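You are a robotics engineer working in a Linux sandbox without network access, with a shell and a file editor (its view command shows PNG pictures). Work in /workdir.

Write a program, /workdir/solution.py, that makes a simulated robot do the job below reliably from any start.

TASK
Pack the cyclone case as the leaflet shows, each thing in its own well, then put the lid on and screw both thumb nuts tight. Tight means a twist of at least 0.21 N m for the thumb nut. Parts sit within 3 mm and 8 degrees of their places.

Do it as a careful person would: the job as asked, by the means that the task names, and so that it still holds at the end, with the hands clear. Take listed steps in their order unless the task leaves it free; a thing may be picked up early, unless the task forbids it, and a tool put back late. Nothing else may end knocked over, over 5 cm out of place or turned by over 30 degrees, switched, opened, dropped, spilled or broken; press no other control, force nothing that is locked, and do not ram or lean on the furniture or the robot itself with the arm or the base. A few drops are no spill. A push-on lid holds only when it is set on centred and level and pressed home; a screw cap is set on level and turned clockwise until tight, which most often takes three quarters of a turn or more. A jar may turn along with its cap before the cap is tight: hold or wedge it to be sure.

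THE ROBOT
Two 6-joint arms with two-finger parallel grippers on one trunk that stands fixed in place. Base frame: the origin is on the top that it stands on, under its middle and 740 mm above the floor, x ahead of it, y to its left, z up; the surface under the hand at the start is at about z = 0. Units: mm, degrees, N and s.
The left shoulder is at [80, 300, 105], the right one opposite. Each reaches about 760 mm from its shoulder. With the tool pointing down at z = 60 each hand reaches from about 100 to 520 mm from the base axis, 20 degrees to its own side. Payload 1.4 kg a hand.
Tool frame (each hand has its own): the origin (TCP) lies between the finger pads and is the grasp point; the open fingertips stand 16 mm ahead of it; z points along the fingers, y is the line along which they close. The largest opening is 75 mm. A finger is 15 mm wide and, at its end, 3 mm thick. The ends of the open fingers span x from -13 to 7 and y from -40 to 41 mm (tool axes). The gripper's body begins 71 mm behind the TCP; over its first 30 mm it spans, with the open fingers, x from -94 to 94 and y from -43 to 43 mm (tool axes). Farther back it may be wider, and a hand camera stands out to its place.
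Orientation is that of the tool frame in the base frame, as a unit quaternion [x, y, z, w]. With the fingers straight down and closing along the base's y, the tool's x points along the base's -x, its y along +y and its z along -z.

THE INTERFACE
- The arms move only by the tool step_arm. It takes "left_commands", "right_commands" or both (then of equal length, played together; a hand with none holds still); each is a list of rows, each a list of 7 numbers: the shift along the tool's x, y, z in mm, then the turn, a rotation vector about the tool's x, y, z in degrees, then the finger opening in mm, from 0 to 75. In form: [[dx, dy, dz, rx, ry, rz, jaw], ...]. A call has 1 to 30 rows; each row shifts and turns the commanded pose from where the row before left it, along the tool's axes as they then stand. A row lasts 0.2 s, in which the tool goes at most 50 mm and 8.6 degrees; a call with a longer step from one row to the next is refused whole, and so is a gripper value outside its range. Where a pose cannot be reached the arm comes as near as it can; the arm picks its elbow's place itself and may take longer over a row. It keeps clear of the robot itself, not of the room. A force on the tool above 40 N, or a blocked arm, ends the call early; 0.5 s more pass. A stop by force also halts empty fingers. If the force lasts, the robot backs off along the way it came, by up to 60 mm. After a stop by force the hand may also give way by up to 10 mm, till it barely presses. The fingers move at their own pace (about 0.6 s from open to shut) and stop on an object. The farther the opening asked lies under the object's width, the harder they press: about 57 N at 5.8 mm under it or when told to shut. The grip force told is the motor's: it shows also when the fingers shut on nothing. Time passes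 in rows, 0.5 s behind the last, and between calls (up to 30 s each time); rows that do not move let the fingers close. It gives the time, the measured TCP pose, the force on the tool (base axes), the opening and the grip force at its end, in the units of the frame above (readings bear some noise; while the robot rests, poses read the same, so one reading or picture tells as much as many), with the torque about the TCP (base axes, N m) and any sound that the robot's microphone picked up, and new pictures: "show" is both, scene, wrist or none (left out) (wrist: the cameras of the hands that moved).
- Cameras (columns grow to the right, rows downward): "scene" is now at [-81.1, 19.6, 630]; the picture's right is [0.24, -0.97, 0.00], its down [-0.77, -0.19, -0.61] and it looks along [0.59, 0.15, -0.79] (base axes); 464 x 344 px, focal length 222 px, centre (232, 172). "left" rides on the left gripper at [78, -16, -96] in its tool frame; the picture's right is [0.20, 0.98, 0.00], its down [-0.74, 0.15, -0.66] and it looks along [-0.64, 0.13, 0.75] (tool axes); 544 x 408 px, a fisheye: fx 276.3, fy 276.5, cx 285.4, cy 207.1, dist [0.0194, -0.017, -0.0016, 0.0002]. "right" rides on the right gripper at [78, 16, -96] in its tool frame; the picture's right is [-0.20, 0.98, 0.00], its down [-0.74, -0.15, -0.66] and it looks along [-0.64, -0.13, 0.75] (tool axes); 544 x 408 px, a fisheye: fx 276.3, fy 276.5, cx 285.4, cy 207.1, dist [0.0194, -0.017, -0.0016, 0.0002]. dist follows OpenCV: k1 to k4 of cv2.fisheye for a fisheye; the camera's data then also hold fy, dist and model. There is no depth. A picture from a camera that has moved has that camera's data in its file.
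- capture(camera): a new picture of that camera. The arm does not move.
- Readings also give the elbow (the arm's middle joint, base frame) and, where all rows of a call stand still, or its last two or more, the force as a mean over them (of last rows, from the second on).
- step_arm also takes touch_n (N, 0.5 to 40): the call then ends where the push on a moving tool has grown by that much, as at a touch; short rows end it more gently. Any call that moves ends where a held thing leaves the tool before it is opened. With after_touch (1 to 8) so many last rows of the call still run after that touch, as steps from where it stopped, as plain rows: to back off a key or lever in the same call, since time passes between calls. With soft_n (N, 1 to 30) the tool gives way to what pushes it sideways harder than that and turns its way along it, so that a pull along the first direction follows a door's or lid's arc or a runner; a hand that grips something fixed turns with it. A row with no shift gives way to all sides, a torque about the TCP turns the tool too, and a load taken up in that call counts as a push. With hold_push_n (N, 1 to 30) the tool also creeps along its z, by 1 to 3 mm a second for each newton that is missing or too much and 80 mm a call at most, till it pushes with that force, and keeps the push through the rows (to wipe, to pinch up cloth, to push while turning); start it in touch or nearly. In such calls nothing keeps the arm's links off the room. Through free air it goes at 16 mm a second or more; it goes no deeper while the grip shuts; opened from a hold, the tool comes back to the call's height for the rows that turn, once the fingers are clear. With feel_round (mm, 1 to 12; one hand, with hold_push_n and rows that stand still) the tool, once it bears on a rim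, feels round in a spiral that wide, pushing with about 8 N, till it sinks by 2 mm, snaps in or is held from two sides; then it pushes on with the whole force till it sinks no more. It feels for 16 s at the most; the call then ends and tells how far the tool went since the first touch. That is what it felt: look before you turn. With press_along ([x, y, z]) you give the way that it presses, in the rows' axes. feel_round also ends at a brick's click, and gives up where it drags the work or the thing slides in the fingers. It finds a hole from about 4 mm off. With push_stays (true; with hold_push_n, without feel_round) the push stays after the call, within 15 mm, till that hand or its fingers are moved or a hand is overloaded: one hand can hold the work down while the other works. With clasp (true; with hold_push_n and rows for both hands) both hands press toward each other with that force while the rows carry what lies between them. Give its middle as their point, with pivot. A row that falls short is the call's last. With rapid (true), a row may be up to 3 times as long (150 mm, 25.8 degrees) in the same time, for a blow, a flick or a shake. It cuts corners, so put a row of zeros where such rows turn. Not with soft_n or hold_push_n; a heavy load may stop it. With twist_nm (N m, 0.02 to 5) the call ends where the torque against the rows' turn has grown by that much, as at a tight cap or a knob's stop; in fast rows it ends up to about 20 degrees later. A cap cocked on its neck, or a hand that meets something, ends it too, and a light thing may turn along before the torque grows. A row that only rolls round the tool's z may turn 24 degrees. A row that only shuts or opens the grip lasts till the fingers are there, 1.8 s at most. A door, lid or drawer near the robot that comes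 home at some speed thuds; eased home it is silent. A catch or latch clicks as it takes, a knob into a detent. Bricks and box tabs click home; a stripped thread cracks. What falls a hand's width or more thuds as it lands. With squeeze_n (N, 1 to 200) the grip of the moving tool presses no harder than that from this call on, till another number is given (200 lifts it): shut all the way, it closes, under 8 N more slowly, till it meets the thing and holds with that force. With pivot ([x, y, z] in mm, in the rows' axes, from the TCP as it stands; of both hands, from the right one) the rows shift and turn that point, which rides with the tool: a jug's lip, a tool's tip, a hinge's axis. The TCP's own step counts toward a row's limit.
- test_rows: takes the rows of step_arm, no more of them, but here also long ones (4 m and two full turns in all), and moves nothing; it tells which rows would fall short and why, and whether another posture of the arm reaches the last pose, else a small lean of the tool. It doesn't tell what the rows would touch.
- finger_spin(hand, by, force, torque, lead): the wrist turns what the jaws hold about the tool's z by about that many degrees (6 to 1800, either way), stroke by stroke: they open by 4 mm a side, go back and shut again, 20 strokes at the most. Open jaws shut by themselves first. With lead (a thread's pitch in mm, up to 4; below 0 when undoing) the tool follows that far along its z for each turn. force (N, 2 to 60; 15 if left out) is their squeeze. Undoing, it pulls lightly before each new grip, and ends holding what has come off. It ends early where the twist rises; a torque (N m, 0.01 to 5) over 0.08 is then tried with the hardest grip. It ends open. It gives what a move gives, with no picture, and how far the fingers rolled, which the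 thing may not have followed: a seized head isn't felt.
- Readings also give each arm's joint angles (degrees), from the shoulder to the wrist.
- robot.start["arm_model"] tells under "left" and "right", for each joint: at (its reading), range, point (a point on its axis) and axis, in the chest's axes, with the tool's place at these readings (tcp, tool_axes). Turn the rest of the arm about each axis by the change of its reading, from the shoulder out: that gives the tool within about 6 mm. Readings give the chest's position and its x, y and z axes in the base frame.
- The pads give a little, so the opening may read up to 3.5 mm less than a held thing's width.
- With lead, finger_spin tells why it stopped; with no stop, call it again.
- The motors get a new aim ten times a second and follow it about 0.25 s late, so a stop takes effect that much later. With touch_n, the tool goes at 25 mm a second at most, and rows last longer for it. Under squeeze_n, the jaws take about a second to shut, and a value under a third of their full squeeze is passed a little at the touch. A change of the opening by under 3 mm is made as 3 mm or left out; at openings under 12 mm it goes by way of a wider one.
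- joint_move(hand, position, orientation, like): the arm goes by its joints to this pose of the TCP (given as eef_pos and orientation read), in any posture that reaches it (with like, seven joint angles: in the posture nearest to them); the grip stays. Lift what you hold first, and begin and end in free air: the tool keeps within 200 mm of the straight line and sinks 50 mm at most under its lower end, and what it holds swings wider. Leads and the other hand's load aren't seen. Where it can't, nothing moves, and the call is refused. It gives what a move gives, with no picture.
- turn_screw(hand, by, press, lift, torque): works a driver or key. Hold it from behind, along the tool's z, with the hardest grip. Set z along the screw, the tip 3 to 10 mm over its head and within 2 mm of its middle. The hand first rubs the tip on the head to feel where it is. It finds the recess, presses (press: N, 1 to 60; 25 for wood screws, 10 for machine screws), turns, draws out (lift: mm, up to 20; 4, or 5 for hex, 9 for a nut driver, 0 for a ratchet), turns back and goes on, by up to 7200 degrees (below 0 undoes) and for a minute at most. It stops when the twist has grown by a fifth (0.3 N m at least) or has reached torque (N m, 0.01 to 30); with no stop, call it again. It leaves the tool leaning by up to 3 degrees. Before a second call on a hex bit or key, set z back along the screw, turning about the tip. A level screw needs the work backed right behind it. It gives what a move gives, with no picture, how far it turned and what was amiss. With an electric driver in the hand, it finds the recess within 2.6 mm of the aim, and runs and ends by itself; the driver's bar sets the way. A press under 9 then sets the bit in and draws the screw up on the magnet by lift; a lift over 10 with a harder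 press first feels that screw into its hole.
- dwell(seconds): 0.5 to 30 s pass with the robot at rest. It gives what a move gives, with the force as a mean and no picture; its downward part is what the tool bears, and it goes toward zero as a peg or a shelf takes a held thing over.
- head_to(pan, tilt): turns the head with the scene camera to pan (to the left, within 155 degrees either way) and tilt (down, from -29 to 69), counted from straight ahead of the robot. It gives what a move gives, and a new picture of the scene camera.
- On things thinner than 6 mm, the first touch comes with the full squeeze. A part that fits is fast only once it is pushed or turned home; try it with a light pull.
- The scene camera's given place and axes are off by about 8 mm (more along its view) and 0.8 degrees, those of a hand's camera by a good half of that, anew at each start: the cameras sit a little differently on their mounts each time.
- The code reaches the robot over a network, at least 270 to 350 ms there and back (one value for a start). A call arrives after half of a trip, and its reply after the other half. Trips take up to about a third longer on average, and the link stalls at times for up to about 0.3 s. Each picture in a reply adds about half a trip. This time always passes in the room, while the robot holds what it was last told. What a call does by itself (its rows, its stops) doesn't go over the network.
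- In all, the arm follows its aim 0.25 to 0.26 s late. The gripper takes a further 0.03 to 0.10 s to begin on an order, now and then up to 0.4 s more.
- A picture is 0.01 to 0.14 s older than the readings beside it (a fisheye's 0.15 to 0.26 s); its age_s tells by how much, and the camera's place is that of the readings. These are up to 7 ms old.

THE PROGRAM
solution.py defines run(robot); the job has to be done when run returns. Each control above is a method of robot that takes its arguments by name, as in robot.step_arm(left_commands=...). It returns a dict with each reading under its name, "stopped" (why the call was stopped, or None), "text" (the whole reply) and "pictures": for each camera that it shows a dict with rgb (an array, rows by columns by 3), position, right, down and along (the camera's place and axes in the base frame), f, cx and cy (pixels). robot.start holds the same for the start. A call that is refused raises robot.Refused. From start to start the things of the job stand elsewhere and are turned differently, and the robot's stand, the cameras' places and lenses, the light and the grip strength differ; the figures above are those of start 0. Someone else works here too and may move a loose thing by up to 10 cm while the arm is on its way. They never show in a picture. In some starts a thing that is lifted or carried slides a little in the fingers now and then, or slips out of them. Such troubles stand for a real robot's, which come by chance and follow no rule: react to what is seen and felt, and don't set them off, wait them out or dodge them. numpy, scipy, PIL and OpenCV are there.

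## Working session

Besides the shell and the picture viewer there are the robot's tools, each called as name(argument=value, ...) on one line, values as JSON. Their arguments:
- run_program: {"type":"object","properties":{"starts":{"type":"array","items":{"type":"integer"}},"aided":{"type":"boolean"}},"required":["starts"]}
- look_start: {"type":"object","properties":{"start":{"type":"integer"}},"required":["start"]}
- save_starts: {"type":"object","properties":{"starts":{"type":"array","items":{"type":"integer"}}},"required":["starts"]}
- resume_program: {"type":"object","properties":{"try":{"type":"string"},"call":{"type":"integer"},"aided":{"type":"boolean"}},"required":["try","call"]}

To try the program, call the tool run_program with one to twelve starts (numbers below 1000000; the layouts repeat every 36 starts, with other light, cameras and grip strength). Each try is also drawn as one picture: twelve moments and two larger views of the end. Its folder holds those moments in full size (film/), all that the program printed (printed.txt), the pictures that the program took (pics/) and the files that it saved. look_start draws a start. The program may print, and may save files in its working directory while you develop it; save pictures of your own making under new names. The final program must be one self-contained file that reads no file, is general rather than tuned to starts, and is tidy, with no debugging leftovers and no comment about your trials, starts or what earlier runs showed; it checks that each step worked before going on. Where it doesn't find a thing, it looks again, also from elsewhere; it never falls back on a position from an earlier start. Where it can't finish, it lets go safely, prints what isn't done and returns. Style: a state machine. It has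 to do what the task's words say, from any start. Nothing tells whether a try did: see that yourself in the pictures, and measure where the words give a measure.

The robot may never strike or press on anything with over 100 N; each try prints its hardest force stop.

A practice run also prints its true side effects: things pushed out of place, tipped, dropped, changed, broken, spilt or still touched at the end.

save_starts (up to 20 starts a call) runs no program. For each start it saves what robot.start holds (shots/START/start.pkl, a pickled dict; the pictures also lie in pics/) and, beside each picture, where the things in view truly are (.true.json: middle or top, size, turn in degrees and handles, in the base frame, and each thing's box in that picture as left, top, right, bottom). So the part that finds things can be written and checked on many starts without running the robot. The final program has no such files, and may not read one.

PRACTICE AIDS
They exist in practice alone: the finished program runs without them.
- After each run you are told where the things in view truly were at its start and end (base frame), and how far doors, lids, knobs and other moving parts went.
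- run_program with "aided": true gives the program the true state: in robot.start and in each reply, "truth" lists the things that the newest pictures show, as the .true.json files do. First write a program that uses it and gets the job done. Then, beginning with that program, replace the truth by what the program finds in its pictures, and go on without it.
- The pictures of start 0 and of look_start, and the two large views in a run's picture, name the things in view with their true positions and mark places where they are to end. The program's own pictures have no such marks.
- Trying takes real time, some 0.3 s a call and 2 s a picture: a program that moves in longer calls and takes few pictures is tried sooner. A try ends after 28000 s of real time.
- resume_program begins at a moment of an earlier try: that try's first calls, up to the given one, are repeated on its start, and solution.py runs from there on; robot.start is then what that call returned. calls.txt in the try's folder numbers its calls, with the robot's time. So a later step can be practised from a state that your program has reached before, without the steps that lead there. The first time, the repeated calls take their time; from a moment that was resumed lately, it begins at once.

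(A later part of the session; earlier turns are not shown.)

```bash
cd /workdir; ls; wc -l src/*.py; cat build.sh
```

```text
__pycache__
ba0.pkl
ba0.py
ba1.py
build.sh
cal0.py
cal1.py
col.py
col2.py
col3.py
col_018.pkl
col_025_start10.pkl
col_025_start3.pkl
col_025_start4.pkl
col_025_start5.pkl
col_025_start6.pkl
col_025_start7.pkl
col_025_start8.pkl
col_025_start9.pkl
colours.pkl
conv.py
crops.py
crops0.py
dev.py
droop.pkl
droop.py
droop2.py
dv.py
e.py
e1.py
ed.py
ex1.py
ex_lib.py
fake.py
fitlid.py
fitnut.py
fitp.py
fl.py
j4.py
kin0.py
lag.py
lag2.py
layouts.py
lib.py
lo.py
near.py
noise.py
old
params.pkl
pas.py
pb.py
pb2.pkl
pb2.py
pb3.py
pics
replay.py
rp.py
rr.py
runs
shots
solution.py
spy.py
src
st.py
st2.py
st3.py
start0
t.py
t1.py
t31.py
tbody.py
tbody2.py
tdet.py
tdet2.py
tfall.py
tgood.py
tplan.py
tq.py
track.pkl
train.py
tscene.py
v
vis0.py
vv.py
x1.py
x10.py
x11.py
x12.py
x13.py
x2.py
x3.py
x4.py
x5.py
x6.py
x7.py
x8.py
x9.py
   162 src/a_geom.py
    28 src/b_colours.py
   135 src/b_model.py
   131 src/b_zkit.py
   732 src/c_vision.py
   301 src/d_move.py
   225 src/d_plan.py
   549 src/e_job.py
  2263 total
#!/bin/bash
# ./build.sh [extra files...]  -> lib.py always; solution.py = lib + extras when extras are given or "final"
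cd /workdir
cat src/[a-e]_*.py > lib.py
if [ "$1" = final ]; then cp lib.py solution.py; elif [ -n "$1" ]; then cat lib.py "$@" > solution.py; fi
```

```bash
cd /workdir; cat src/a_geom.py; cut -c1-200 src/b_colours.py; cat src/b_model.py
```

```text
"""Pack the cyclone case as its leaflet shows, put the lid on and tighten both thumb nuts.

Every thing is modelled by a few painted convex solids.  Each picture is compared with
these models, and one Kalman filter keeps the places of the things together with the
errors of the arms and cameras.  A state machine then picks, carries and fits one thing
after the other, and checks each step by sight and by feel.
Units: mm, degrees, N and s.
"""
from collections import Counter, namedtuple
from copy import copy

import cv2
import numpy as np
from scipy.optimize import lsq_linear
from scipy.spatial import ConvexHull
from scipy.spatial.transform import Rotation

# ---------------------------------------------------------------- frames

X, Y, Z = np.eye(3)
EYE = np.eye(4)
HANDS = ("left", "right")


def turn(axis, angle):
    """Frame(s) turned about a coordinate axis (0, 1 or 2)."""
    a = np.radians(angle)
    i, j = (axis + 1) % 3, (axis + 2) % 3
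    T = np.zeros(np.shape(a) + (4, 4))
    T[..., axis, axis] = T[..., 3, 3] = 1
    T[..., i, i] = T[..., j, j] = np.cos(a)
    T[..., j, i] = np.sin(a)
    T[..., i, j] = -np.sin(a)
    return T


def shift(x=0.0, y=0.0, z=0.0):
    """Frame(s) shifted by x, y, z."""
    T = np.zeros(np.broadcast(x, y, z).shape + (4, 4)) + np.eye(4)
    T[..., 0, 3], T[..., 1, 3], T[..., 2, 3] = x, y, z
    return T


def inv(T):
    out = np.zeros_like(T)
    out[..., :3, :3] = np.swapaxes(T[..., :3, :3], -1, -2)
    out[..., :3, 3] = -np.einsum("...ji,...j->...i", T[..., :3, :3], T[..., :3, 3])
    out[..., 3, 3] = 1
    return out


def about(point, T):
    """The turn(s) T, made about a point."""
    to = shift(*np.moveaxis(point, -1, 0))
    return to @ T @ inv(to)


def apply(T, points):
    """Points (n x 3) carried by the frame(s) T."""
    return points @ np.swapaxes(T[..., :3, :3], -1, -2) + T[..., None, :3, 3]


def twist(v):
    """Frame(s) from a rotation vector and a shift."""
    v = np.asarray(v, float)
    T = shift(v[..., 3], v[..., 4], v[..., 5])
    T[..., :3, :3] = Rotation.from_rotvec(v[..., :3], degrees=True).as_matrix()
    return T


def untwist(T):
    return np.concatenate([Rotation.from_matrix(T[..., :3, :3]).as_rotvec(degrees=True), T[..., :3, 3]], -1)


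def norm(v):
    return np.linalg.norm(v, axis=-1)


def unit(v):
    return v / (norm(v)[..., None] + 1e-12)


def wrap(angle, period=360.0):
    return (angle + period / 2) % period - period / 2


def heading(v):
    return np.degrees(np.arctan2(v[..., 1], v[..., 0]))


def between(a, b):
    return np.degrees(np.arccos(np.clip(np.sum(unit(a) * unit(b), -1), -1, 1)))


def place(T):
    return T[..., :3, 3]


# ---------------------------------------------------------------- arm kinematics
# Joints: yaw, shoulder, elbow, wrist pitch, wrist yaw, roll; all zero with the forearm level.

BASE = {"left": np.array([60.0, 300.0, 105.0]), "right": np.array([60.0, -300.0, 105.0])}
SHOULDER, UPPER, FORE, WRIST = 20.0, 264.0, (245.0, 60.0), 74.0
TOOL = turn(1, 90) @ shift(44.0, 0, 166.35)
LOW = np.array([-108.0, -60.0, -70.0, -88.0, -88.0, -118.0])
HIGH = np.array([108.0, 118.0, 85.0, 88.0, 88.0, 118.0])
PARK = {"left": np.array([70.0, -20, 5, 80, 0, 0]), "right": np.array([-70.0, -20, 5, 80, 0, 0])}


def joints_of(reply, hand):
    q, s = reply[hand + "_joint angles"], 1 if hand == "right" else -1
    return np.array([s * q[0], q[1], q[3] - 90, q[4], s * (90 - q[5]), s * q[6]])


def tool_of(reply, hand):
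    T = shift(*reply[hand + "_eef_pos"])
    T[:3, :3] = Rotation.from_quat(reply[hand + "_orientation"]).as_matrix()
    return T


def links(hand, q):
    """Frames of upper arm, forearm, wrist and tool."""
    upper = shift(*BASE[hand]) @ turn(2, q[..., 0]) @ shift(SHOULDER) @ turn(1, q[..., 1])
    fore = upper @ shift(z=UPPER) @ turn(1, q[..., 2])
    wrist = fore @ shift(FORE[0], 0, FORE[1]) @ turn(1, q[..., 3])
    return upper, fore, wrist, wrist @ shift(WRIST) @ turn(2, q[..., 4]) @ turn(0, q[..., 5]) @ TOOL


def forward(hand, q):
    return links(hand, q)[3]


def inverse(hand, T):
    """Joint angles for the tool pose(s) T, elbow up; NaN where the arm is too short."""
    flange = shift(*-BASE[hand]) @ T @ inv(TOOL)
    yaw = heading(place(flange))
    flange = turn(2, -yaw) @ flange
    side = np.degrees(np.arcsin(np.clip(flange[..., 1, 0], -1, 1)))
    pitch = np.degrees(np.arctan2(-flange[..., 2, 0], flange[..., 0, 0]))
    rest = turn(2, -side) @ turn(1, -pitch) @ flange
    roll = np.degrees(np.arctan2(rest[..., 2, 1], rest[..., 1, 1]))
    out = flange[..., 0, 3] - WRIST * np.cos(np.radians(pitch)) - SHOULDER
    up = flange[..., 2, 3] + WRIST * np.sin(np.radians(pitch))
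    fore = np.hypot(*FORE)
    cos = (out ** 2 + up ** 2 - UPPER ** 2 - fore ** 2) / (2 * UPPER * fore)
    bend = np.arccos(np.where(abs(cos) <= 1, cos, np.nan))
    shoulder = np.degrees(np.arctan2(out, up) - np.arctan2(fore * np.sin(bend), UPPER + fore * np.cos(bend)))
    elbow = np.degrees(bend - np.arctan2(*FORE))
    return np.stack([yaw, shoulder, elbow, pitch - shoulder - elbow, side, roll], -1)


def slopes(hand, q, tip=EYE):
    """The pose of a frame that rides on the tool, and its twist for a degree of each joint."""
    poses = forward(hand, q + np.vstack([np.zeros(6), np.eye(6) * 0.01])) @ tip
    return poses[0], untwist(inv(poses[0]) @ poses[1:]).T / 0.01


def slack(q, low=LOW, high=HIGH):
    """Degrees left to the nearest joint limit."""
    return np.nan_to_num(np.minimum(q - low, high - q), nan=-99.0).min(-1)


# ---------------------------------------------------------------- colours
# A colour is log(rgb / rgb of the table + 0.08).  Each paint has a mean, the lower triangle of the
# root of its covariance, and a share of stray pixels such as print and glints.

TABLE_RGB = (110, 125, 115)
COLOURS = {
    "table": ((-0.20, -0.24, -0.25), (0.333, 0.360, 0.056, 0.374, 0.058, 0.034), 1.00),
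    "foam": ((-0.72, -0.84, -0.76), (0.303, 0.305, 0.040, 0.314, 0.038, 0.040), 0.10),
    "well": ((-1.62, -1.91, -1.94), (0.408, 0.276, 0.280, 0.228, 0.401, 0.078), 0.06),
    "orange": ((0.03, -0.78, -1.44), (0.377, 0.343, 0.084, 0.251, 0.251, 0.125), 0.04),
    "steel": ((-0.40, -0.58, -0.58), (0.384, 0.384, 0.092, 0.382, 0.112, 0.056), 0.03),
    "black": ((-1.17, -1.33, -1.30), (0.241, 0.233, 0.084, 0.249, 0.090, 0.049), 0.15),
    "yellow": ((0.06, -0.29, -1.52), (0.439, 0.429, 0.052, 0.305, 0.088, 0.160), 0.03),
    "navy": ((-1.62, -1.63, -1.39), (0.451, 0.441, 0.101, 0.468, 0.191, 0.122), 0.04),
    "white": ((0.16, 0.01, 0.01), (0.370, 0.374, 0.048, 0.378, 0.050, 0.041), 0.03),
    "wax": ((0.15, -0.03, -0.09), (0.382, 0.393, 0.043, 0.404, 0.042, 0.034), 0.03),
    "green": ((-1.06, -0.61, -0.88), (0.342, 0.342, 0.116, 0.358, 0.087, 0.041), 0.03),
    "gold": ((-0.22, -0.54, -0.98), (0.338, 0.349, 0.083, 0.370, 0.115, 0.059), 0.03),
    "red": ((-0.12, -0.86, -0.92), (0.312, 0.392, 0.388, 0.406, 0.438, 0.065), 0.03),
    "teal": ((-1.18, -0.32, -0.25), (0.273, 0.266, 0.157, 0.274, 0.167, 0.032), 0.03),
    "brown": ((-0.66, -1.18, -1.40), (0.338, 0.316, 0.105, 0.309, 0.206, 0.082), 0.03),
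    "pink": ((0.14, -0.19, -0.25), (0.262, 0.261, 0.037, 0.266, 0.036, 0.034), 0.03),
    "blue": ((-0.88, -0.56, -0.02), (0.222, 0.221, 0.072, 0.228, 0.096, 0.042), 0.30),
    "finger": ((-0.83, -0.97, -0.95), (0.278, 0.285, 0.054, 0.307, 0.057, 0.043), 0.04),
    "print": ((0.30, 0.14, 0.15), (0.327, 0.336, 0.038, 0.348, 0.036, 0.033), 0.60),
}


# ---------------------------------------------------------------- shapes

PAINT = {name: i for i, name in enumerate(COLOURS)}
TABLE, UNKNOWN = PAINT["table"], len(PAINT)


class Solid:
    """The convex hull of some points; paints maps a face's direction to another paint."""

    def __init__(self, points, paint, paints=(), bulky=True):
        self.points, self.bulky = np.asarray(points, float), bulky
        hull = ConvexHull(self.points)
        planes, face = np.unique(hull.equations.round(4) + 0.0, axis=0, return_inverse=True)
        self.normal, self.offset = planes[:, :3], planes[:, 3]
        self.paint = np.full(len(planes), PAINT.get(paint, UNKNOWN))
        for direction, other in paints:
            self.paint[self.normal @ direction > 0.95] = PAINT[other]
        edges = np.array([[*np.delete(corners, k), face[i], face[j]]
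                          for i, corners in enumerate(hull.simplices)
                          for k, j in enumerate(hull.neighbors[i]) if face[i] < face[j]])
        self.ends, self.sides = self.points[edges[:, :2]], edges[:, 2:]
        self.sharp = between(*self.normal[self.sides.T]) > 40
        self.triangles, self.face = self.points[hull.simplices], face
        self.middle = (self.points.min(0) + self.points.max(0)) / 2
        self.radius = norm(self.points - self.middle).max()

    def moved(self, T):
        other = copy(self)
        other.points, other.ends, other.triangles = (apply(T, a) for a in (self.points, self.ends, self.triangles))
        other.middle, other.normal = apply(T, self.middle[None])[0], self.normal @ T[:3, :3].T
        other.offset = self.offset - other.normal @ place(T)
        return other

    def hit(self, origin, rays):
        """Distance along each ray (inf for a miss) and the face that it meets."""
        slope = rays @ self.normal.T
        slope[slope == 0] = 1e-9
        t = -(self.normal @ origin + self.offset) / slope
        enter = np.where(slope < 0, t, -np.inf)
        face, near = enter.argmax(1), enter.max(1)
        return np.where((near > 0) & (near <= np.where(slope > 0, t, np.inf).min(1)), near, np.inf), face

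    def distance(self, points):
        """A lower bound of the points' distance from the solid; below zero inside."""
        return (points @ self.normal.T + self.offset).max(-1)


def block(x, y, z, paint, paints=(), bulky=True):
    return Solid([(a, b, c) for a in x for b in y for c in z], paint, paints, bulky)


def lathe(profile, paint, at=np.eye(4), top=None, sides=24, bulky=True):
    """A solid turned about z from (height, radius) pairs."""
    a = (np.arange(sides) + 0.5) * 2 * np.pi / sides
    grow = 2 / (1 + np.cos(np.pi / sides))
    points = np.array([(grow * r * np.cos(t), grow * r * np.sin(t), z) for z, r in profile for t in a])
    return Solid(apply(at, points), paint, [(at[:3, 2], top)] if top else [], bulky)


def rounded(half_x, half_y, height, radius, bevel, paint):
    """A standing block whose edges along y are rounded, and the others bevelled."""
    a = np.radians(np.arange(0, 91, 22.5))
    return Solid([(sx * (half_x - radius + (radius - cut) * np.cos(t)), sy * (half_y - bevel + cut),
                   height / 2 + sz * (height / 2 - radius + (radius - cut) * np.sin(t)))
                  for sx in (-1, 1) for sy in (-1, 1) for sz in (-1, 1) for cut in (0, bevel) for t in a], paint)


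def pm(half, middle=0.0):
    return middle - half, middle + half


def rays_near(middle, radius, origin, rays):
    """Indices of the rays that pass through a sphere."""
    to = middle - origin
    gap = to @ to - radius ** 2
    return np.flatnonzero(rays @ to > np.sqrt(gap)) if gap > 0 else np.arange(len(rays))


class Shape:
    """Solids in one frame, with samples of their painted surface."""

    def __init__(self, *solids):
        self.solids = solids
        self.corners = np.vstack([s.points for s in solids])
        self.low, self.high = self.corners.min(0), self.corners.max(0)
        self.middle = (self.low + self.high) / 2
        self.radius = norm(self.corners - self.middle).max()
        self.box = np.stack(np.meshgrid(*zip(self.low, self.high)), -1).reshape(-1, 3)
        self.skins = {}

    def lowest(self, pose):
        return apply(pose, self.corners)[:, 2].min()

    def skin(self, count):
        """About so many surface samples: points, normals, paints and the area of each."""
        if count not in self.skins:
            triangles = np.vstack([s.triangles for s in self.solids])
            normal = np.vstack([s.normal[s.face] for s in self.solids])
            paint = np.concatenate([s.paint[s.face] for s in self.solids])
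            area = norm(np.cross(triangles[:, 1] - triangles[:, 0], triangles[:, 2] - triangles[:, 0])) / 2
            i = np.arange(count) + 0.5
            k = np.searchsorted(np.cumsum(area), i * area.sum() / count)
            u, v = np.sqrt(i * 0.7548777 % 1), i * 0.5698403 % 1
            points = np.einsum("nk,nkj->nj", np.c_[1 - u, u * v, u * (1 - v)], triangles[k])
            bare = np.min([s.distance(points + 0.03 * normal[k]) for s in self.solids], 0) > 0
            self.skins[count] = points[bare], normal[k][bare], paint[k][bare], area.sum() / count
        return self.skins[count]

    def hit(self, origin, rays):
        depth, paint = np.full(len(rays), np.inf), np.full(len(rays), UNKNOWN)
        for solid in self.solids:
            i = rays_near(solid.middle, solid.radius, origin, rays)
            if len(i):
                t, face = solid.hit(origin, rays[i])
                nearer = t < depth[i]
                depth[i[nearer]], paint[i[nearer]] = t[nearer], solid.paint[face[nearer]]
        return depth, paint

    def distance(self, points):
        return np.min([s.distance(points) for s in self.solids if s.bulky], 0)

    def outline(self, eye, spacing):
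        """Points and directions on the edges that may show from the eye, spaced by an angle."""
        ends = []
        for s in self.solids:
            front = (s.normal @ eye + s.offset > 0)[s.sides]
            shown = (front[:, 0] != front[:, 1]) | (s.sharp & front[:, 0])
            ends.append(s.ends[shown & (s.paint[s.sides[:, 0]] != UNKNOWN)])
        a, b = np.vstack(ends).transpose(1, 0, 2)
        run = np.r_[0, np.cumsum(np.radians(between(a - eye, b - eye)))]
        at = np.arange(spacing / 2, run[-1], spacing)
        k = np.searchsorted(run, at) - 1
        return a[k] + (b - a)[k] * ((at - run[k]) / np.diff(run)[k])[:, None], unit(b - a)[k]
```

```bash
cd /workdir; (timeout 500 python tplan.py 0 6 7 15 18 > /tmp/tplan.txt 2>&1 &) ; cat src/b_zkit.py; cat src/d_plan.py
```

```text
# ---------------------------------------------------------------- the kit
# A thing's frame lies under its middle, x along its length, its front toward -y.

FLOOR, TRAY, FOAM, LID, STUD_X, STUD_TOP = 12.0, 33.0, 40.0, 55.0, 122.0, 102.0
PLAY_IN_WELL = 0.72
TORCH_AXIS = shift(z=14.5) @ turn(1, 90)
SHAPES = {
    "battery": Shape(lathe([(0, 15.6), (0.9, 16.5), (40.8, 16.5)], "navy"),
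                     lathe([(40.8, 16.5), (58, 16.5)], "yellow"),
                     lathe([(58, 16.5), (58.8, 16.3)], "steel")),
    "tube": Shape(lathe([(0, 11), (1, 12), (21.6, 12)], "teal"),
                  lathe([(21.6, 12), (52.7, 12)], "white"),
                  lathe([(52.7, 12), (66, 12)], "teal")),
    "flask": Shape(lathe([(0, 13.1), (0.9, 14), (14.5, 14)], "black"),
                   lathe([(14.5, 14), (36.2, 14)], "white"),
                   lathe([(36.2, 14), (42.5, 14), (50.8, 8.4)], "brown"),
                   lathe([(50.8, 8.4), (65, 8.4)], "white")),
    "candle": Shape(lathe([(0, 13.8), (1.2, 15), (56.5, 15)], "wax")),
    "bandage": Shape(lathe([(0, 16.2), (1.8, 18), (16, 18)], "pink"),
                     lathe([(16, 18), (38, 18)], "white"),
                     lathe([(38, 18), (52.4, 18)], "pink")),
    "radio": Shape(rounded(47.7, 13.5, 62, 3.6, 1.7, "green"),
                   block(pm(37.8), pm(1.1, 5.7), (62, 64), "steel", bulky=False),
                   block((6, 43), (-13.55, -13.5), (37.2, 54.5), "wax", bulky=False)),
    "torch": Shape(lathe([(-50, 14.5), (-36.3, 14.5)], "black", TORCH_AXIS),
                   lathe([(-36.3, 12.5), (17.8, 12.5)], "yellow", TORCH_AXIS),
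                   lathe([(17.8, 12.5), (25.9, 14.5), (49.8, 14.5)], "black", TORCH_AXIS, top="steel")),
    "tin": Shape(rounded(51, 12, 60, 12.5, 0.3, "gold"),
                 block(pm(43), pm(12.05), pm(23, 30), "red", bulky=False)),
    "matchbox": Shape(block(pm(18.5), pm(8), (0, 53.8), "blue", [(X, "brown"), (-X, "brown")])),
    "nut": Shape(lathe([(0, 8.5), (6.6, 8.5)], "black"),
                 lathe([(6.6, 14.6), (7.7, 15.7), (20.9, 15.7), (22, 14.6)], "black")),
    "lid": Shape(block(pm(140), pm(100), (0, LID), "orange"),
                 block(pm(44.5), pm(6.5), (75.5, 84.6), "black"),
                 *[block(pm(6.5, x), pm(6.5), (LID, 75.5), "black") for x in pm(38)],
                 block(pm(85), (-73.7, -39.3), (LID, LID + 0.05), "white", bulky=False),
                 *[lathe([(LID, 5.3), (LID + 0.05, 5.3)], "black", shift(x), sides=12, bulky=False) for x in pm(STUD_X)]),
    "leaflet": Shape(Solid(apply(shift(y=-97) @ turn(0, -30), block(pm(212), (0, 2), (2, 305), None).points), "print")),
}

# The leaflet's steps: kind, place in the case, and the height of its foot where it starts to fit.
Seat = namedtuple("Seat", "kind x y z mouth")
STEPS = [[Seat("battery", x, 71, FLOOR, FOAM) for x in (-112, -68, -24, 20)],
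         [Seat("flask", 107, 71, FLOOR, FOAM), Seat("tube", 63, 71, FLOOR, FOAM)],
         [Seat("torch", 56, 21, 27, FOAM), Seat("radio", -58, 21, FLOOR, FOAM)],
         [Seat("tin", x, -25, FLOOR, FOAM) for x in pm(56)],
         [Seat("candle", x, -71, FLOOR, FOAM) for x in (-107, -60, -13)],
         [Seat("bandage", 102, -71, FLOOR, FOAM), Seat("matchbox", 43, -71, FLOOR, FOAM)],
         [Seat("lid", 0, 0, TRAY, STUD_TOP - LID + 3)],
         [Seat("nut", x, 0, STUD_TOP - 7, STUD_TOP) for x in pm(STUD_X)]]
SEATS = [seat for step in STEPS for seat in step]
WELLS = [seat for seat in SEATS if seat.mouth == FOAM]
WELL_KINDS = [seat.kind for seat in WELLS]

# period: the turn after which a thing looks the same (0 if round); telltales: the paints to look for;
# squeeze: the grip force; holds: x, z and width of the places to grip.
Kind = namedtuple("Kind", "count period telltales squeeze holds")
KINDS = {
    "case": Kind(1, 360, ["foam", "orange"], 0, ()),
    "leaflet": Kind(1, 360, ["print"], 0, ()),
    "lid": Kind(1, 360, ["orange"], 55, [(0, 75, 13)]),
    "battery": Kind(4, 0, ["navy", "yellow"], 40, [(0, 49, 33)]),
    "flask": Kind(1, 0, ["brown", "black", "white"], 35, [(0, 59, 17)]),
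    "tube": Kind(1, 0, ["teal"], 30, [(0, 53, 24)]),
    "torch": Kind(1, 360, ["yellow"], 40, [(0, 19, 25), (-15, 19, 25)]),
    "radio": Kind(1, 360, ["green"], 45, [(0, 49, 28), (-20, 49, 28), (20, 49, 28)]),
    "tin": Kind(2, 180, ["gold", "red"], 45, [(0, 49, 24), (-20, 49, 24), (20, 49, 24)]),
    "candle": Kind(3, 0, ["wax"], 30, [(0, 50, 30)]),
    "bandage": Kind(1, 0, ["pink"], 20, [(0, 45, 36)]),
    "matchbox": Kind(1, 180, ["blue"], 20, [(0, 45, 16)]),
    "nut": Kind(2, 0, ["black"], 40, [(0, 16, 32)]),
}


def well(seat):
    """The dark opening of a seat's well in the foam."""
    half = {"radio": (48, 14), "torch": (50, 15)}.get(seat.kind, SHAPES[seat.kind].high[:2]) + np.full(2, PLAY_IN_WELL)
    if KINDS[seat.kind].period:
        return block(pm(half[0], seat.x), pm(half[1], seat.y), (FOAM, FOAM + 0.05), "well", bulky=False)
    return lathe([(FOAM, half[0]), (FOAM + 0.05, half[0])], "well", shift(seat.x, seat.y), bulky=False)


SHAPES["case"] = Shape(
    Solid([(x, y, z) for z, cut in ((0, 4.6), (4.6, 0), (TRAY, 0)) for x in pm(140 - cut) for y in pm(100 - cut)], "orange"),
    block(pm(135.3), pm(95.3), (TRAY, FOAM), "foam"),
    *map(well, WELLS),
    *[lathe([(low, r), (high, r)], "steel", shift(x), sides=12)
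      for x in pm(STUD_X) for low, high, r in ((FOAM, 83, 5.3), (83, STUD_TOP, 3.9))])
LEAFLET_BULK = Shape(Solid([(x, y, z) for x in pm(212) for y, z in ((-98, 0), (55, 267), (62, 267), (110, 0))], None))
LEAFLET_PLACE = shift(y=270)


def rests(kind):
    """The ways in which a thing can lie still with its middle over the origin; upright comes first."""
    shape, turns = SHAPES[kind], [EYE]
    if kind == "nut":
        turns += list(turn(1, [47, 90, 180]))
    elif kind not in ("case", "leaflet", "lid", "torch"):
        turns += [*turn(0, pm(90)), *turn(1, pm(90))] if KINDS[kind].period else [turn(1, 90)]
    poses = np.array(turns) @ shift(z=-shape.middle[2])
    return shift(z=-apply(poses, shape.corners)[..., 2].min(1)) @ poses


# ---------------------------------------------------------------- the robot's body

def finger(side):
    """A finger in the tool frame, shut; side is the sign of y on which it stands."""
    tip, kink, root = (np.array([(8.2, 0, z), (8.2, front, z), (x, 0, z_back), (x, back, z_back)]) * (1, side, 1)
                       for z, front, x, z_back, back in ((13.5, 2.8, -4.2, 14.2, 2.8), (-11.8, 7, -23.5, -11.8, 3.8),
                                                         (-53.9, 24.5, -54.5, -53.9, 12)))
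    return Shape(Solid([*tip, *kink], "finger"), Solid([*kink, *root], "finger"),
                 block((-85, 10), (-2 * side, 29 * side), (-75, -51.9), None))


FINGERS = [finger(side) for side in (-1, 1)]
MOUNT = {hand: np.array([[0.2028 * s, -0.7385, -0.6431, 78.2], [0.9792, 0.153 * s, 0.1332 * s, -15.8 * s],
                         [0, -0.6567, 0.7541, -96.1], [0, 0, 0, 1]]) for hand, s in zip(HANDS, (1, -1))}
GRIPPER = Shape(Solid([(x, y, z) for x, z in ((12, -58), (-86, -58), (-96, -70), (-96, -105), (12, -105)) for y in pm(56)], None),
                lathe([(-215, 42), (-100, 42)], None, shift(-44), sides=8))
STALK = {hand: Shape(Solid([*lathe([(-20, 16.5), (-1, 16.5)], None, MOUNT[hand], sides=10).points,
                            *block((-20, -10), pm(9), (-135, -110), None).points], None)) for hand in HANDS}
UPPER_ARM = Shape(block(pm(48), pm(50), (-45, UPPER + 48), None))
FOREARM = Shape(Solid([(x, y, z) for x, zs in ((-48, (-48, 85)), (60, (-10, 100)), (290, (15, 105)))
                       for y in pm(50) for z in zs], None))
WRIST_BLOCK = Shape(block((-42, 112), pm(48), (-40, 82), None))
FOOT = Shape(block(pm(42), pm(105), (0, 12), None), lathe([(0, 46), (75, 46)], None, sides=12))
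KEEP_OUT = Shape(block(pm(50), pm(115), (0, 67), None))
POLE_FOOT = Shape(lathe([(0, 55), (45, 55)], None, sides=12))
POLE = Shape(*POLE_FOOT.solids, lathe([(0, 28), (560, 28)], None, sides=8))


# ---------------------------------------------------------------- planning

# A station is a way for a hand to be at a thing: the thing's pose, the tool's pose in the thing's frame, the thing's
# width there, the opening of the fingers, how far the hand can rise straight, and the shift to its standoff.
Station = namedtuple("Station", "cost hand pose hold width opening rise lift")
# A plan is a pick and where it leads: to a seat or, without one, to a pose on the table.
# For a nut on its stud it has a stroke instead: the clockwise angles from the pick between which the hand turns.
Plan = namedtuple("Plan", "cost body pick seat goal stroke", defaults=[None])
Holds = namedtuple("Holds", "pose width pitch")
# Flat or fallen things that lie awkwardly are gripped askew, and the shutting fingers turn or tip them by these angles.
MISFITS = [(0, 0), *((skew, 0) for skew in (-15, 15, -30, 30, -42, 42)), *((0, tip) for tip in (-20, 20, -32, 32)),
           *((skew, tip) for skew in pm(25) for tip in pm(25))]

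# Where a standoff may lie instead of straight above: so far toward the arm's foot, and so much lower.
STANDOFFS = [(0, 0), (20, 0), (40, 10), (70, 20), (-30, 0), (-60, 10)]


def holds_of(kind, fallen=False):
    """The ways to hold a kind, with more of them for one that has fallen over; a positive pitch lowers the camera."""
    shape, period = SHAPES[kind], KINDS[kind].period
    size, middle = shape.high - shape.low, shift(*shape.middle)
    grips = [(shift(x, 0, z) @ turn(2, flip), width, (*range(-70, 0, 10), *range(0, 55, 5), 54, 57, 60, 62, 64, 66, 69))
             for x, z, width in KINDS[kind].holds for flip in range(0, period or 1, 180)]
    if fallen:
        grips += [(middle @ shift(z=z), size[1], [*range(-135, -74, 15), *range(75, 136, 15)])
                  for z in ((-17, 0) if size[2] > 50 else (2,))]
    if fallen and period:
        end = turn(1, 90) @ turn(2, 90) if size[0] > size[2] else turn(2, 90)
        grips += [(middle @ end @ turn(0, side) @ shift(z=size.max() / 2 - 14) @ turn(2, flip), np.median(size), range(-120, 121, 15))
                  for side in (0, 180) for flip in (0, 180)]
    elif fallen:
        grips += [(middle @ turn(0, side), size[2], [0]) for side in pm(90)]
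    return Holds(*map(np.array, zip(*[(grip @ turn(1, 180 - pitch) @ shift(z=-PAD), width, pitch)
                                      for grip, width, pitches in grips for pitch in pitches])))


def seat_pose(world, seat):
    return world.case.pose() @ shift(seat.x, seat.y, seat.z)


def reachable(world, hand, tools):
    """Joint angles for tool poses, and how far they stay from the limits."""
    q = inverse(hand, tools)
    return q, slack(q, *world.joints[hand].limits())


def leaning(world, hand, tools):
    """The same, but the tool leans outward where the wrist can't bend far enough."""
    limit = world.joints[hand].limits()[1][3] - 3
    for _ in range(4):
        q = np.nan_to_num(inverse(hand, tools))
        lean = turn(2, q[..., 0]) @ turn(1, -0.7 * np.clip(q[..., 3] - limit, 0, 15)) @ turn(2, -q[..., 0])
        tools = about(place(tools), lean) @ tools
    return reachable(world, hand, tools)


def stations(world, hand, body, pose, holds, seat=None, picking=False, without=()):
    """For each hold on a body at a pose: the best station of a hand, or None."""
    spins = np.arange(0, 360, KINDS[body.kind].period or 10)
    lying = picking and pose[2, 2] < 0.9
    misfits = np.array(MISFITS[:7 if lying or picking and body.kind == "lid" else 1 if body.round or not picking else None])
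    misfit, spin, hold = (a.ravel() for a in np.meshgrid(np.arange(len(misfits)), spins, np.arange(len(holds.pose))))
    poses, pads, (skew, tip) = pose @ turn(2, spin), place(holds.pose[hold] @ shift(z=PAD)), misfits[misfit].T
    level = abs((poses @ holds.pose[hold])[:, 2, 1]) < 0.15
    hold, poses, pads, skew, tip = (a[level] for a in (hold, poses, pads, skew, tip))
    halfway, poses = (about(place(poses @ shift(*pads.T)), turn(2, share * skew)) @ poses @ about(pads, turn(0, share * tip))
                      for share in (0.5, 1))
    tools = shift(z=2.0 * lying) @ poses @ holds.pose[hold]
    q, spare = reachable(world, hand, tools)
    i = np.flatnonzero((spare > 1.5) & (tools[:, 2, 2] < -0.3))

    needed = seat.mouth - seat.z + 10 if seat else 12
    up = max(95 - body.shape.lowest(pose), needed + 60 * (body.kind == "lid" and seat is not None), needed + 20)
    back = unit((BASE[hand] - place(pose)) * (1, 1, 0))
    rises = np.array([r for r in (70, 45, 30) if up > r > needed] + [needed])
    lifts = np.array([back * b + Z * (up - less) for b, less in STANDOFFS[:2 if seat else None]])
    risen = reachable(world, hand, shift(z=rises)[:, None] @ tools[i])[1] > 1
    stood = leaning(world, hand, shift(*lifts.T)[:, None] @ tools[i])[1] > 1
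    good = stood.any(0) & risen[-1]
    i, rise, lift = i[good], rises[risen.argmax(0)][good], lifts[stood.argmax(0)][good]
    best = [None] * len(holds.pose)
    if not len(i):
        return best
    tools, q, hold, halfway, poses, skew = tools[i], q[i], hold[i], halfway[i], poses[i], np.hypot(skew, 1.2 * tip)[i]

    bare = Room(world, hand, (body, *without))
    room = Room(world, hand, (body, *without), [(body.shape, pose)] * picking)
    openings = np.minimum(holds.width[hold] + skew * 0.8 + np.array([8, 14, 22] if picking else [8])[:, None], 75)
    early = 0 if picking else np.clip(FOAM + 6 - apply(tools, FINGER_TIPS)[..., 2].min(1), 4, 8 if seat else 4)
    fingers = np.array([room.fingers(shift(z=early) @ tools, opening) for opening in openings])
    clears = np.minimum(fingers, [room.rest(q, opening) for opening in openings])
    opening, clear = openings[np.argmax(clears + fingers / 100, 0), np.arange(len(i))], clears.max(0)
    k = np.flatnonzero((clear > 0) & (np.min([norm(place(tools) - base) for base in BASE.values()], 0) < 300))
    for way in (Z * rise[k, None], lift[k]) if len(k) else ():
        clear[k] = np.minimum(clear[k], room.leave(leaning(world, hand, shift(*way.T) @ tools[k])[0], opening[k]))
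    k = np.flatnonzero((clear > 0) & ((skew > 0) | (not picking and not seat)))
    for swept in (halfway, poses) if len(k) else ():
        clear[k] = np.minimum(clear[k], bare.gaps(apply(swept[k], CLOUDS[body.kind]), bare.parts + bare.foot))
    k = np.flatnonzero((clear > 0) & (norm(lift[:, :2]) > 0) & (rise < 70) & (not seat))
    for share in (0.4, 1.0) if len(k) else ():
        way = shift(*(lift[k] * share + Z * rise[k, None] * (1 - share)).T)
        clear[k] = np.min([clear[k], room.fingers(way @ tools[k], opening[k]),
                           np.nan_to_num(room.rest(leaning(world, hand, way @ tools[k])[0], opening[k]), nan=-1),
                           bare.around(apply(way @ poses[k], CLOUDS[body.kind]))], 0)

    pitch, lean = holds.pitch[hold], between(tools[:, :3, 2], -Z)
    cost = 30 / (np.clip(clear, 0, 12) + 0.5) + np.maximum(0, 8 - spare[i]) / 2 + np.maximum(0, 45 - rise) / 15
    cost += np.maximum(0, -35 - q[:, 2]) / 5 + skew * (0.7 if lying else 0.25) + lean / 15 + abs(pads[i, 0]) / 12
    cost += 12 * sum(norm(q - failure) < 20 for failure in world.failures[hand])
    if seat:
        cost += np.maximum(0, pitch - 30) / 3 + np.maximum(0, pitch - 40) / 1.5 + np.maximum(0, -pitch) / 6
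    for k in np.argsort(-cost):
        if clear[k] > 1:
            best[hold[k]] = Station(cost[k], hand, poses[k], inv(poses[k]) @ tools[k], holds.width[hold[k]], opening[k], rise[k], lift[k])
    return best


def either_hand(world, *args, **options):
    """The stations of both hands, and their costs."""
    found = [s for hand in HANDS for s in stations(world, hand, *args, **options)]
    return found, np.array([s.cost if s else np.inf for s in found])


def free_spots(world, body, shun=(), count=7):
    """Roomy places on the table, between the arms' feet and the big things, which are known to stand on it."""
    known = np.vstack([apply(b.pose(), b.shape.box)[:, :2] for b in world.present("case", "lid", "leaflet") if b.status != "held"]
                      + [BASE[hand][:2] for hand in HANDS])
    spots = np.stack(np.meshgrid(np.arange(80, 600, 20), np.arange(-500, 561, 20), 10), -1).reshape(-1, 3)
    planes = ConvexHull(known).equations
    spots = spots[((spots[:, :2] @ planes[:, :2].T + planes[:, 2]).max(1) < 0) & (apply(inv(world.case.pose()), spots)[:, 1] < 130)]
    room = Room(world, "left", [body])
    gap = np.min([shape.distance(apply(inv(pose), spots)) for shape, pose in room.parts + room.foot], 0) - body.shape.high[1]
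    reach = np.array([norm((spots - BASE[hand])[:, :2]) for hand in HANDS])
    merit = np.minimum(gap, 75) - np.maximum(0, reach.max(0) - 440) / 5 - np.maximum(0, 200 - reach.min(0)) / 2
    merit[np.any([gap < 14, *(norm(spots - point) < 150 for point in shun)], 0)] = -np.inf
    chosen = []
    while len(chosen) < count and np.isfinite(merit.max()):
        chosen.append(spots[merit.argmax()] * (1, 1, 0))
        merit[norm(spots - spots[merit.argmax()]) < 70] = -np.inf
    return chosen


def table_poses(body, spot, fallen):
    """The poses in which a body may be put on a spot of the table."""
    upright, *others = rests(body.kind)
    return [shift(*spot) @ turn(2, yaw) @ rest for rest in [upright] + others * fallen
            for yaw in range(0, KINDS[body.kind].period or 1 if rest is upright else 360, 30)]


def plan_relay(world, body, holds, picks, first, last, shun=()):
    """The first move of the cheapest way to a seat by way of the table; first and last are the holds' costs at its ends."""
    useful = np.flatnonzero(np.isfinite(np.minimum(first, last)).reshape(2, -1).any(0) | body.fallen)
    both, holds = np.r_[useful, useful + len(holds.pose)], Holds(*(column[useful] for column in holds))
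    best, poses, costs = Plan(np.inf, body, None, None, None), [], []
    for spot in free_spots(world, body, shun):
        poses += table_poses(body, spot, body.fallen)
        costs += [either_hand(world, body, pose, holds)[1] for pose in poses[len(costs):]]
        middle, onward, upright = np.array(costs), last[both], np.array(poses)[:, 2, 2] > 0.9
        for _ in range(3):
            rest = np.minimum(np.min(middle + onward, 1), np.where(upright, 80, np.inf))[:, None] + np.where(upright, 6, 20)[:, None]
            onward = np.minimum(onward, np.min(middle + rest, 0))
        total = first[both] + middle + rest
        n, k = np.unravel_index(total.argmin(), total.shape)
        best = Plan(total[n, k], body, picks[both[k]], None, poses[n])
        if best.cost < first.min() + min(last.min(), 80) + (150 if body.fallen else 22):
            break
    return best


def plan_step(world, bodies, seats, doubt):
    """The next move toward filling one of the seats, or None; doubt makes the choice of a grip vary."""
    plans, relays = [Plan(np.inf, None, None, None, None)], []
    for body in bodies:
        holds = holds_of(body.kind, body.fallen)
        picks, first = either_hand(world, body, body.pose(), holds, picking=True)
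        first += RANDOM.uniform(0, 5 * doubt[body], len(first)) + 5 * doubt[body]
        for seat in seats if np.isfinite(first.min()) else ():
            if seat.kind == body.kind:
                last = either_hand(world, body, seat_pose(world, seat), holds, seat)[1]
                k = np.argmin(first + last)
                plans.append(Plan(first[k] + last[k], body, picks[k], seat, None))
                relays.append((first.min() + last.min() + 14, body, holds, picks, first, last))
    if relays:
        bound, *relay = min(relays, key=lambda r: r[0])
        if bound < min(plan.cost for plan in plans):
            plans.append(plan_relay(world, *relay))
    best = min(plans, key=lambda plan: plan.cost)
    return best if np.isfinite(best.cost) else plan_clearing(world, bodies, seats)


def plan_screwing(world, body, seat):
    """The hand and hold that give a nut on its stud the longest stroke, or None."""
    holds, angles, plans = holds_of("nut"), np.arange(-230, 231, 10), []
    holds = Holds(*(column[abs(holds.pitch) <= 30] for column in holds))
    for pick in filter(None, either_hand(world, body, seat_pose(world, seat) @ shift(z=-4), holds, picking=True)[0]):
        tools, room = pick.pose @ turn(2, -angles) @ pick.hold, Room(world, pick.hand, [body])
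        q, spare = reachable(world, pick.hand, tools)
        free = (spare > 3) & (np.minimum(room.rest(np.nan_to_num(q), pick.opening), room.fingers(tools, pick.opening)) > 3)
        first = angles[~free & (angles < 0)].max(initial=angles[0]) + 10
        last = min(angles[~free & (angles > 0)].min(initial=angles[-1]) - 10, first + 190)
        if last - first >= 40:
            plans.append(Plan(pick.cost + 3000 / (last - first), body, pick, seat, None, (first, last)))
    return min(plans, key=lambda plan: plan.cost, default=None)


def plan_clearing(world, bodies, seats):
    """A move that takes away a thing which keeps the hands from a body or a seat, or None."""
    loose = [b for b in world.present() if b.status == "loose" and b.kind not in ("case", "leaflet", "lid")]
    jobs = [(body, body.pose(), {"picking": True}) for body in bodies]
    jobs += [(body, seat_pose(world, seat), {"seat": seat}) for seat in seats for body in bodies if body.kind == seat.kind]
    for body, pose, options in jobs:
        def possible(without):
            return np.isfinite(either_hand(world, body, pose, holds_of(body.kind, body.fallen), without=without, **options)[1].min())

        near = sorted((b for b in loose if b is not body), key=lambda b: norm(b.middle() - place(pose)))[:5]
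        if possible([]) or not possible(near):
            continue
        for other in sorted(near, key=lambda b: not possible([b])):
            holds = holds_of(other.kind, other.fallen)
            picks, first = either_hand(world, other, other.pose(), holds, picking=True)
            plan = np.isfinite(first.min()) and plan_relay(world, other, holds, picks, first, np.ones(len(first)), [place(pose)])
            if plan and np.isfinite(plan.cost):
                return plan
    return None
```

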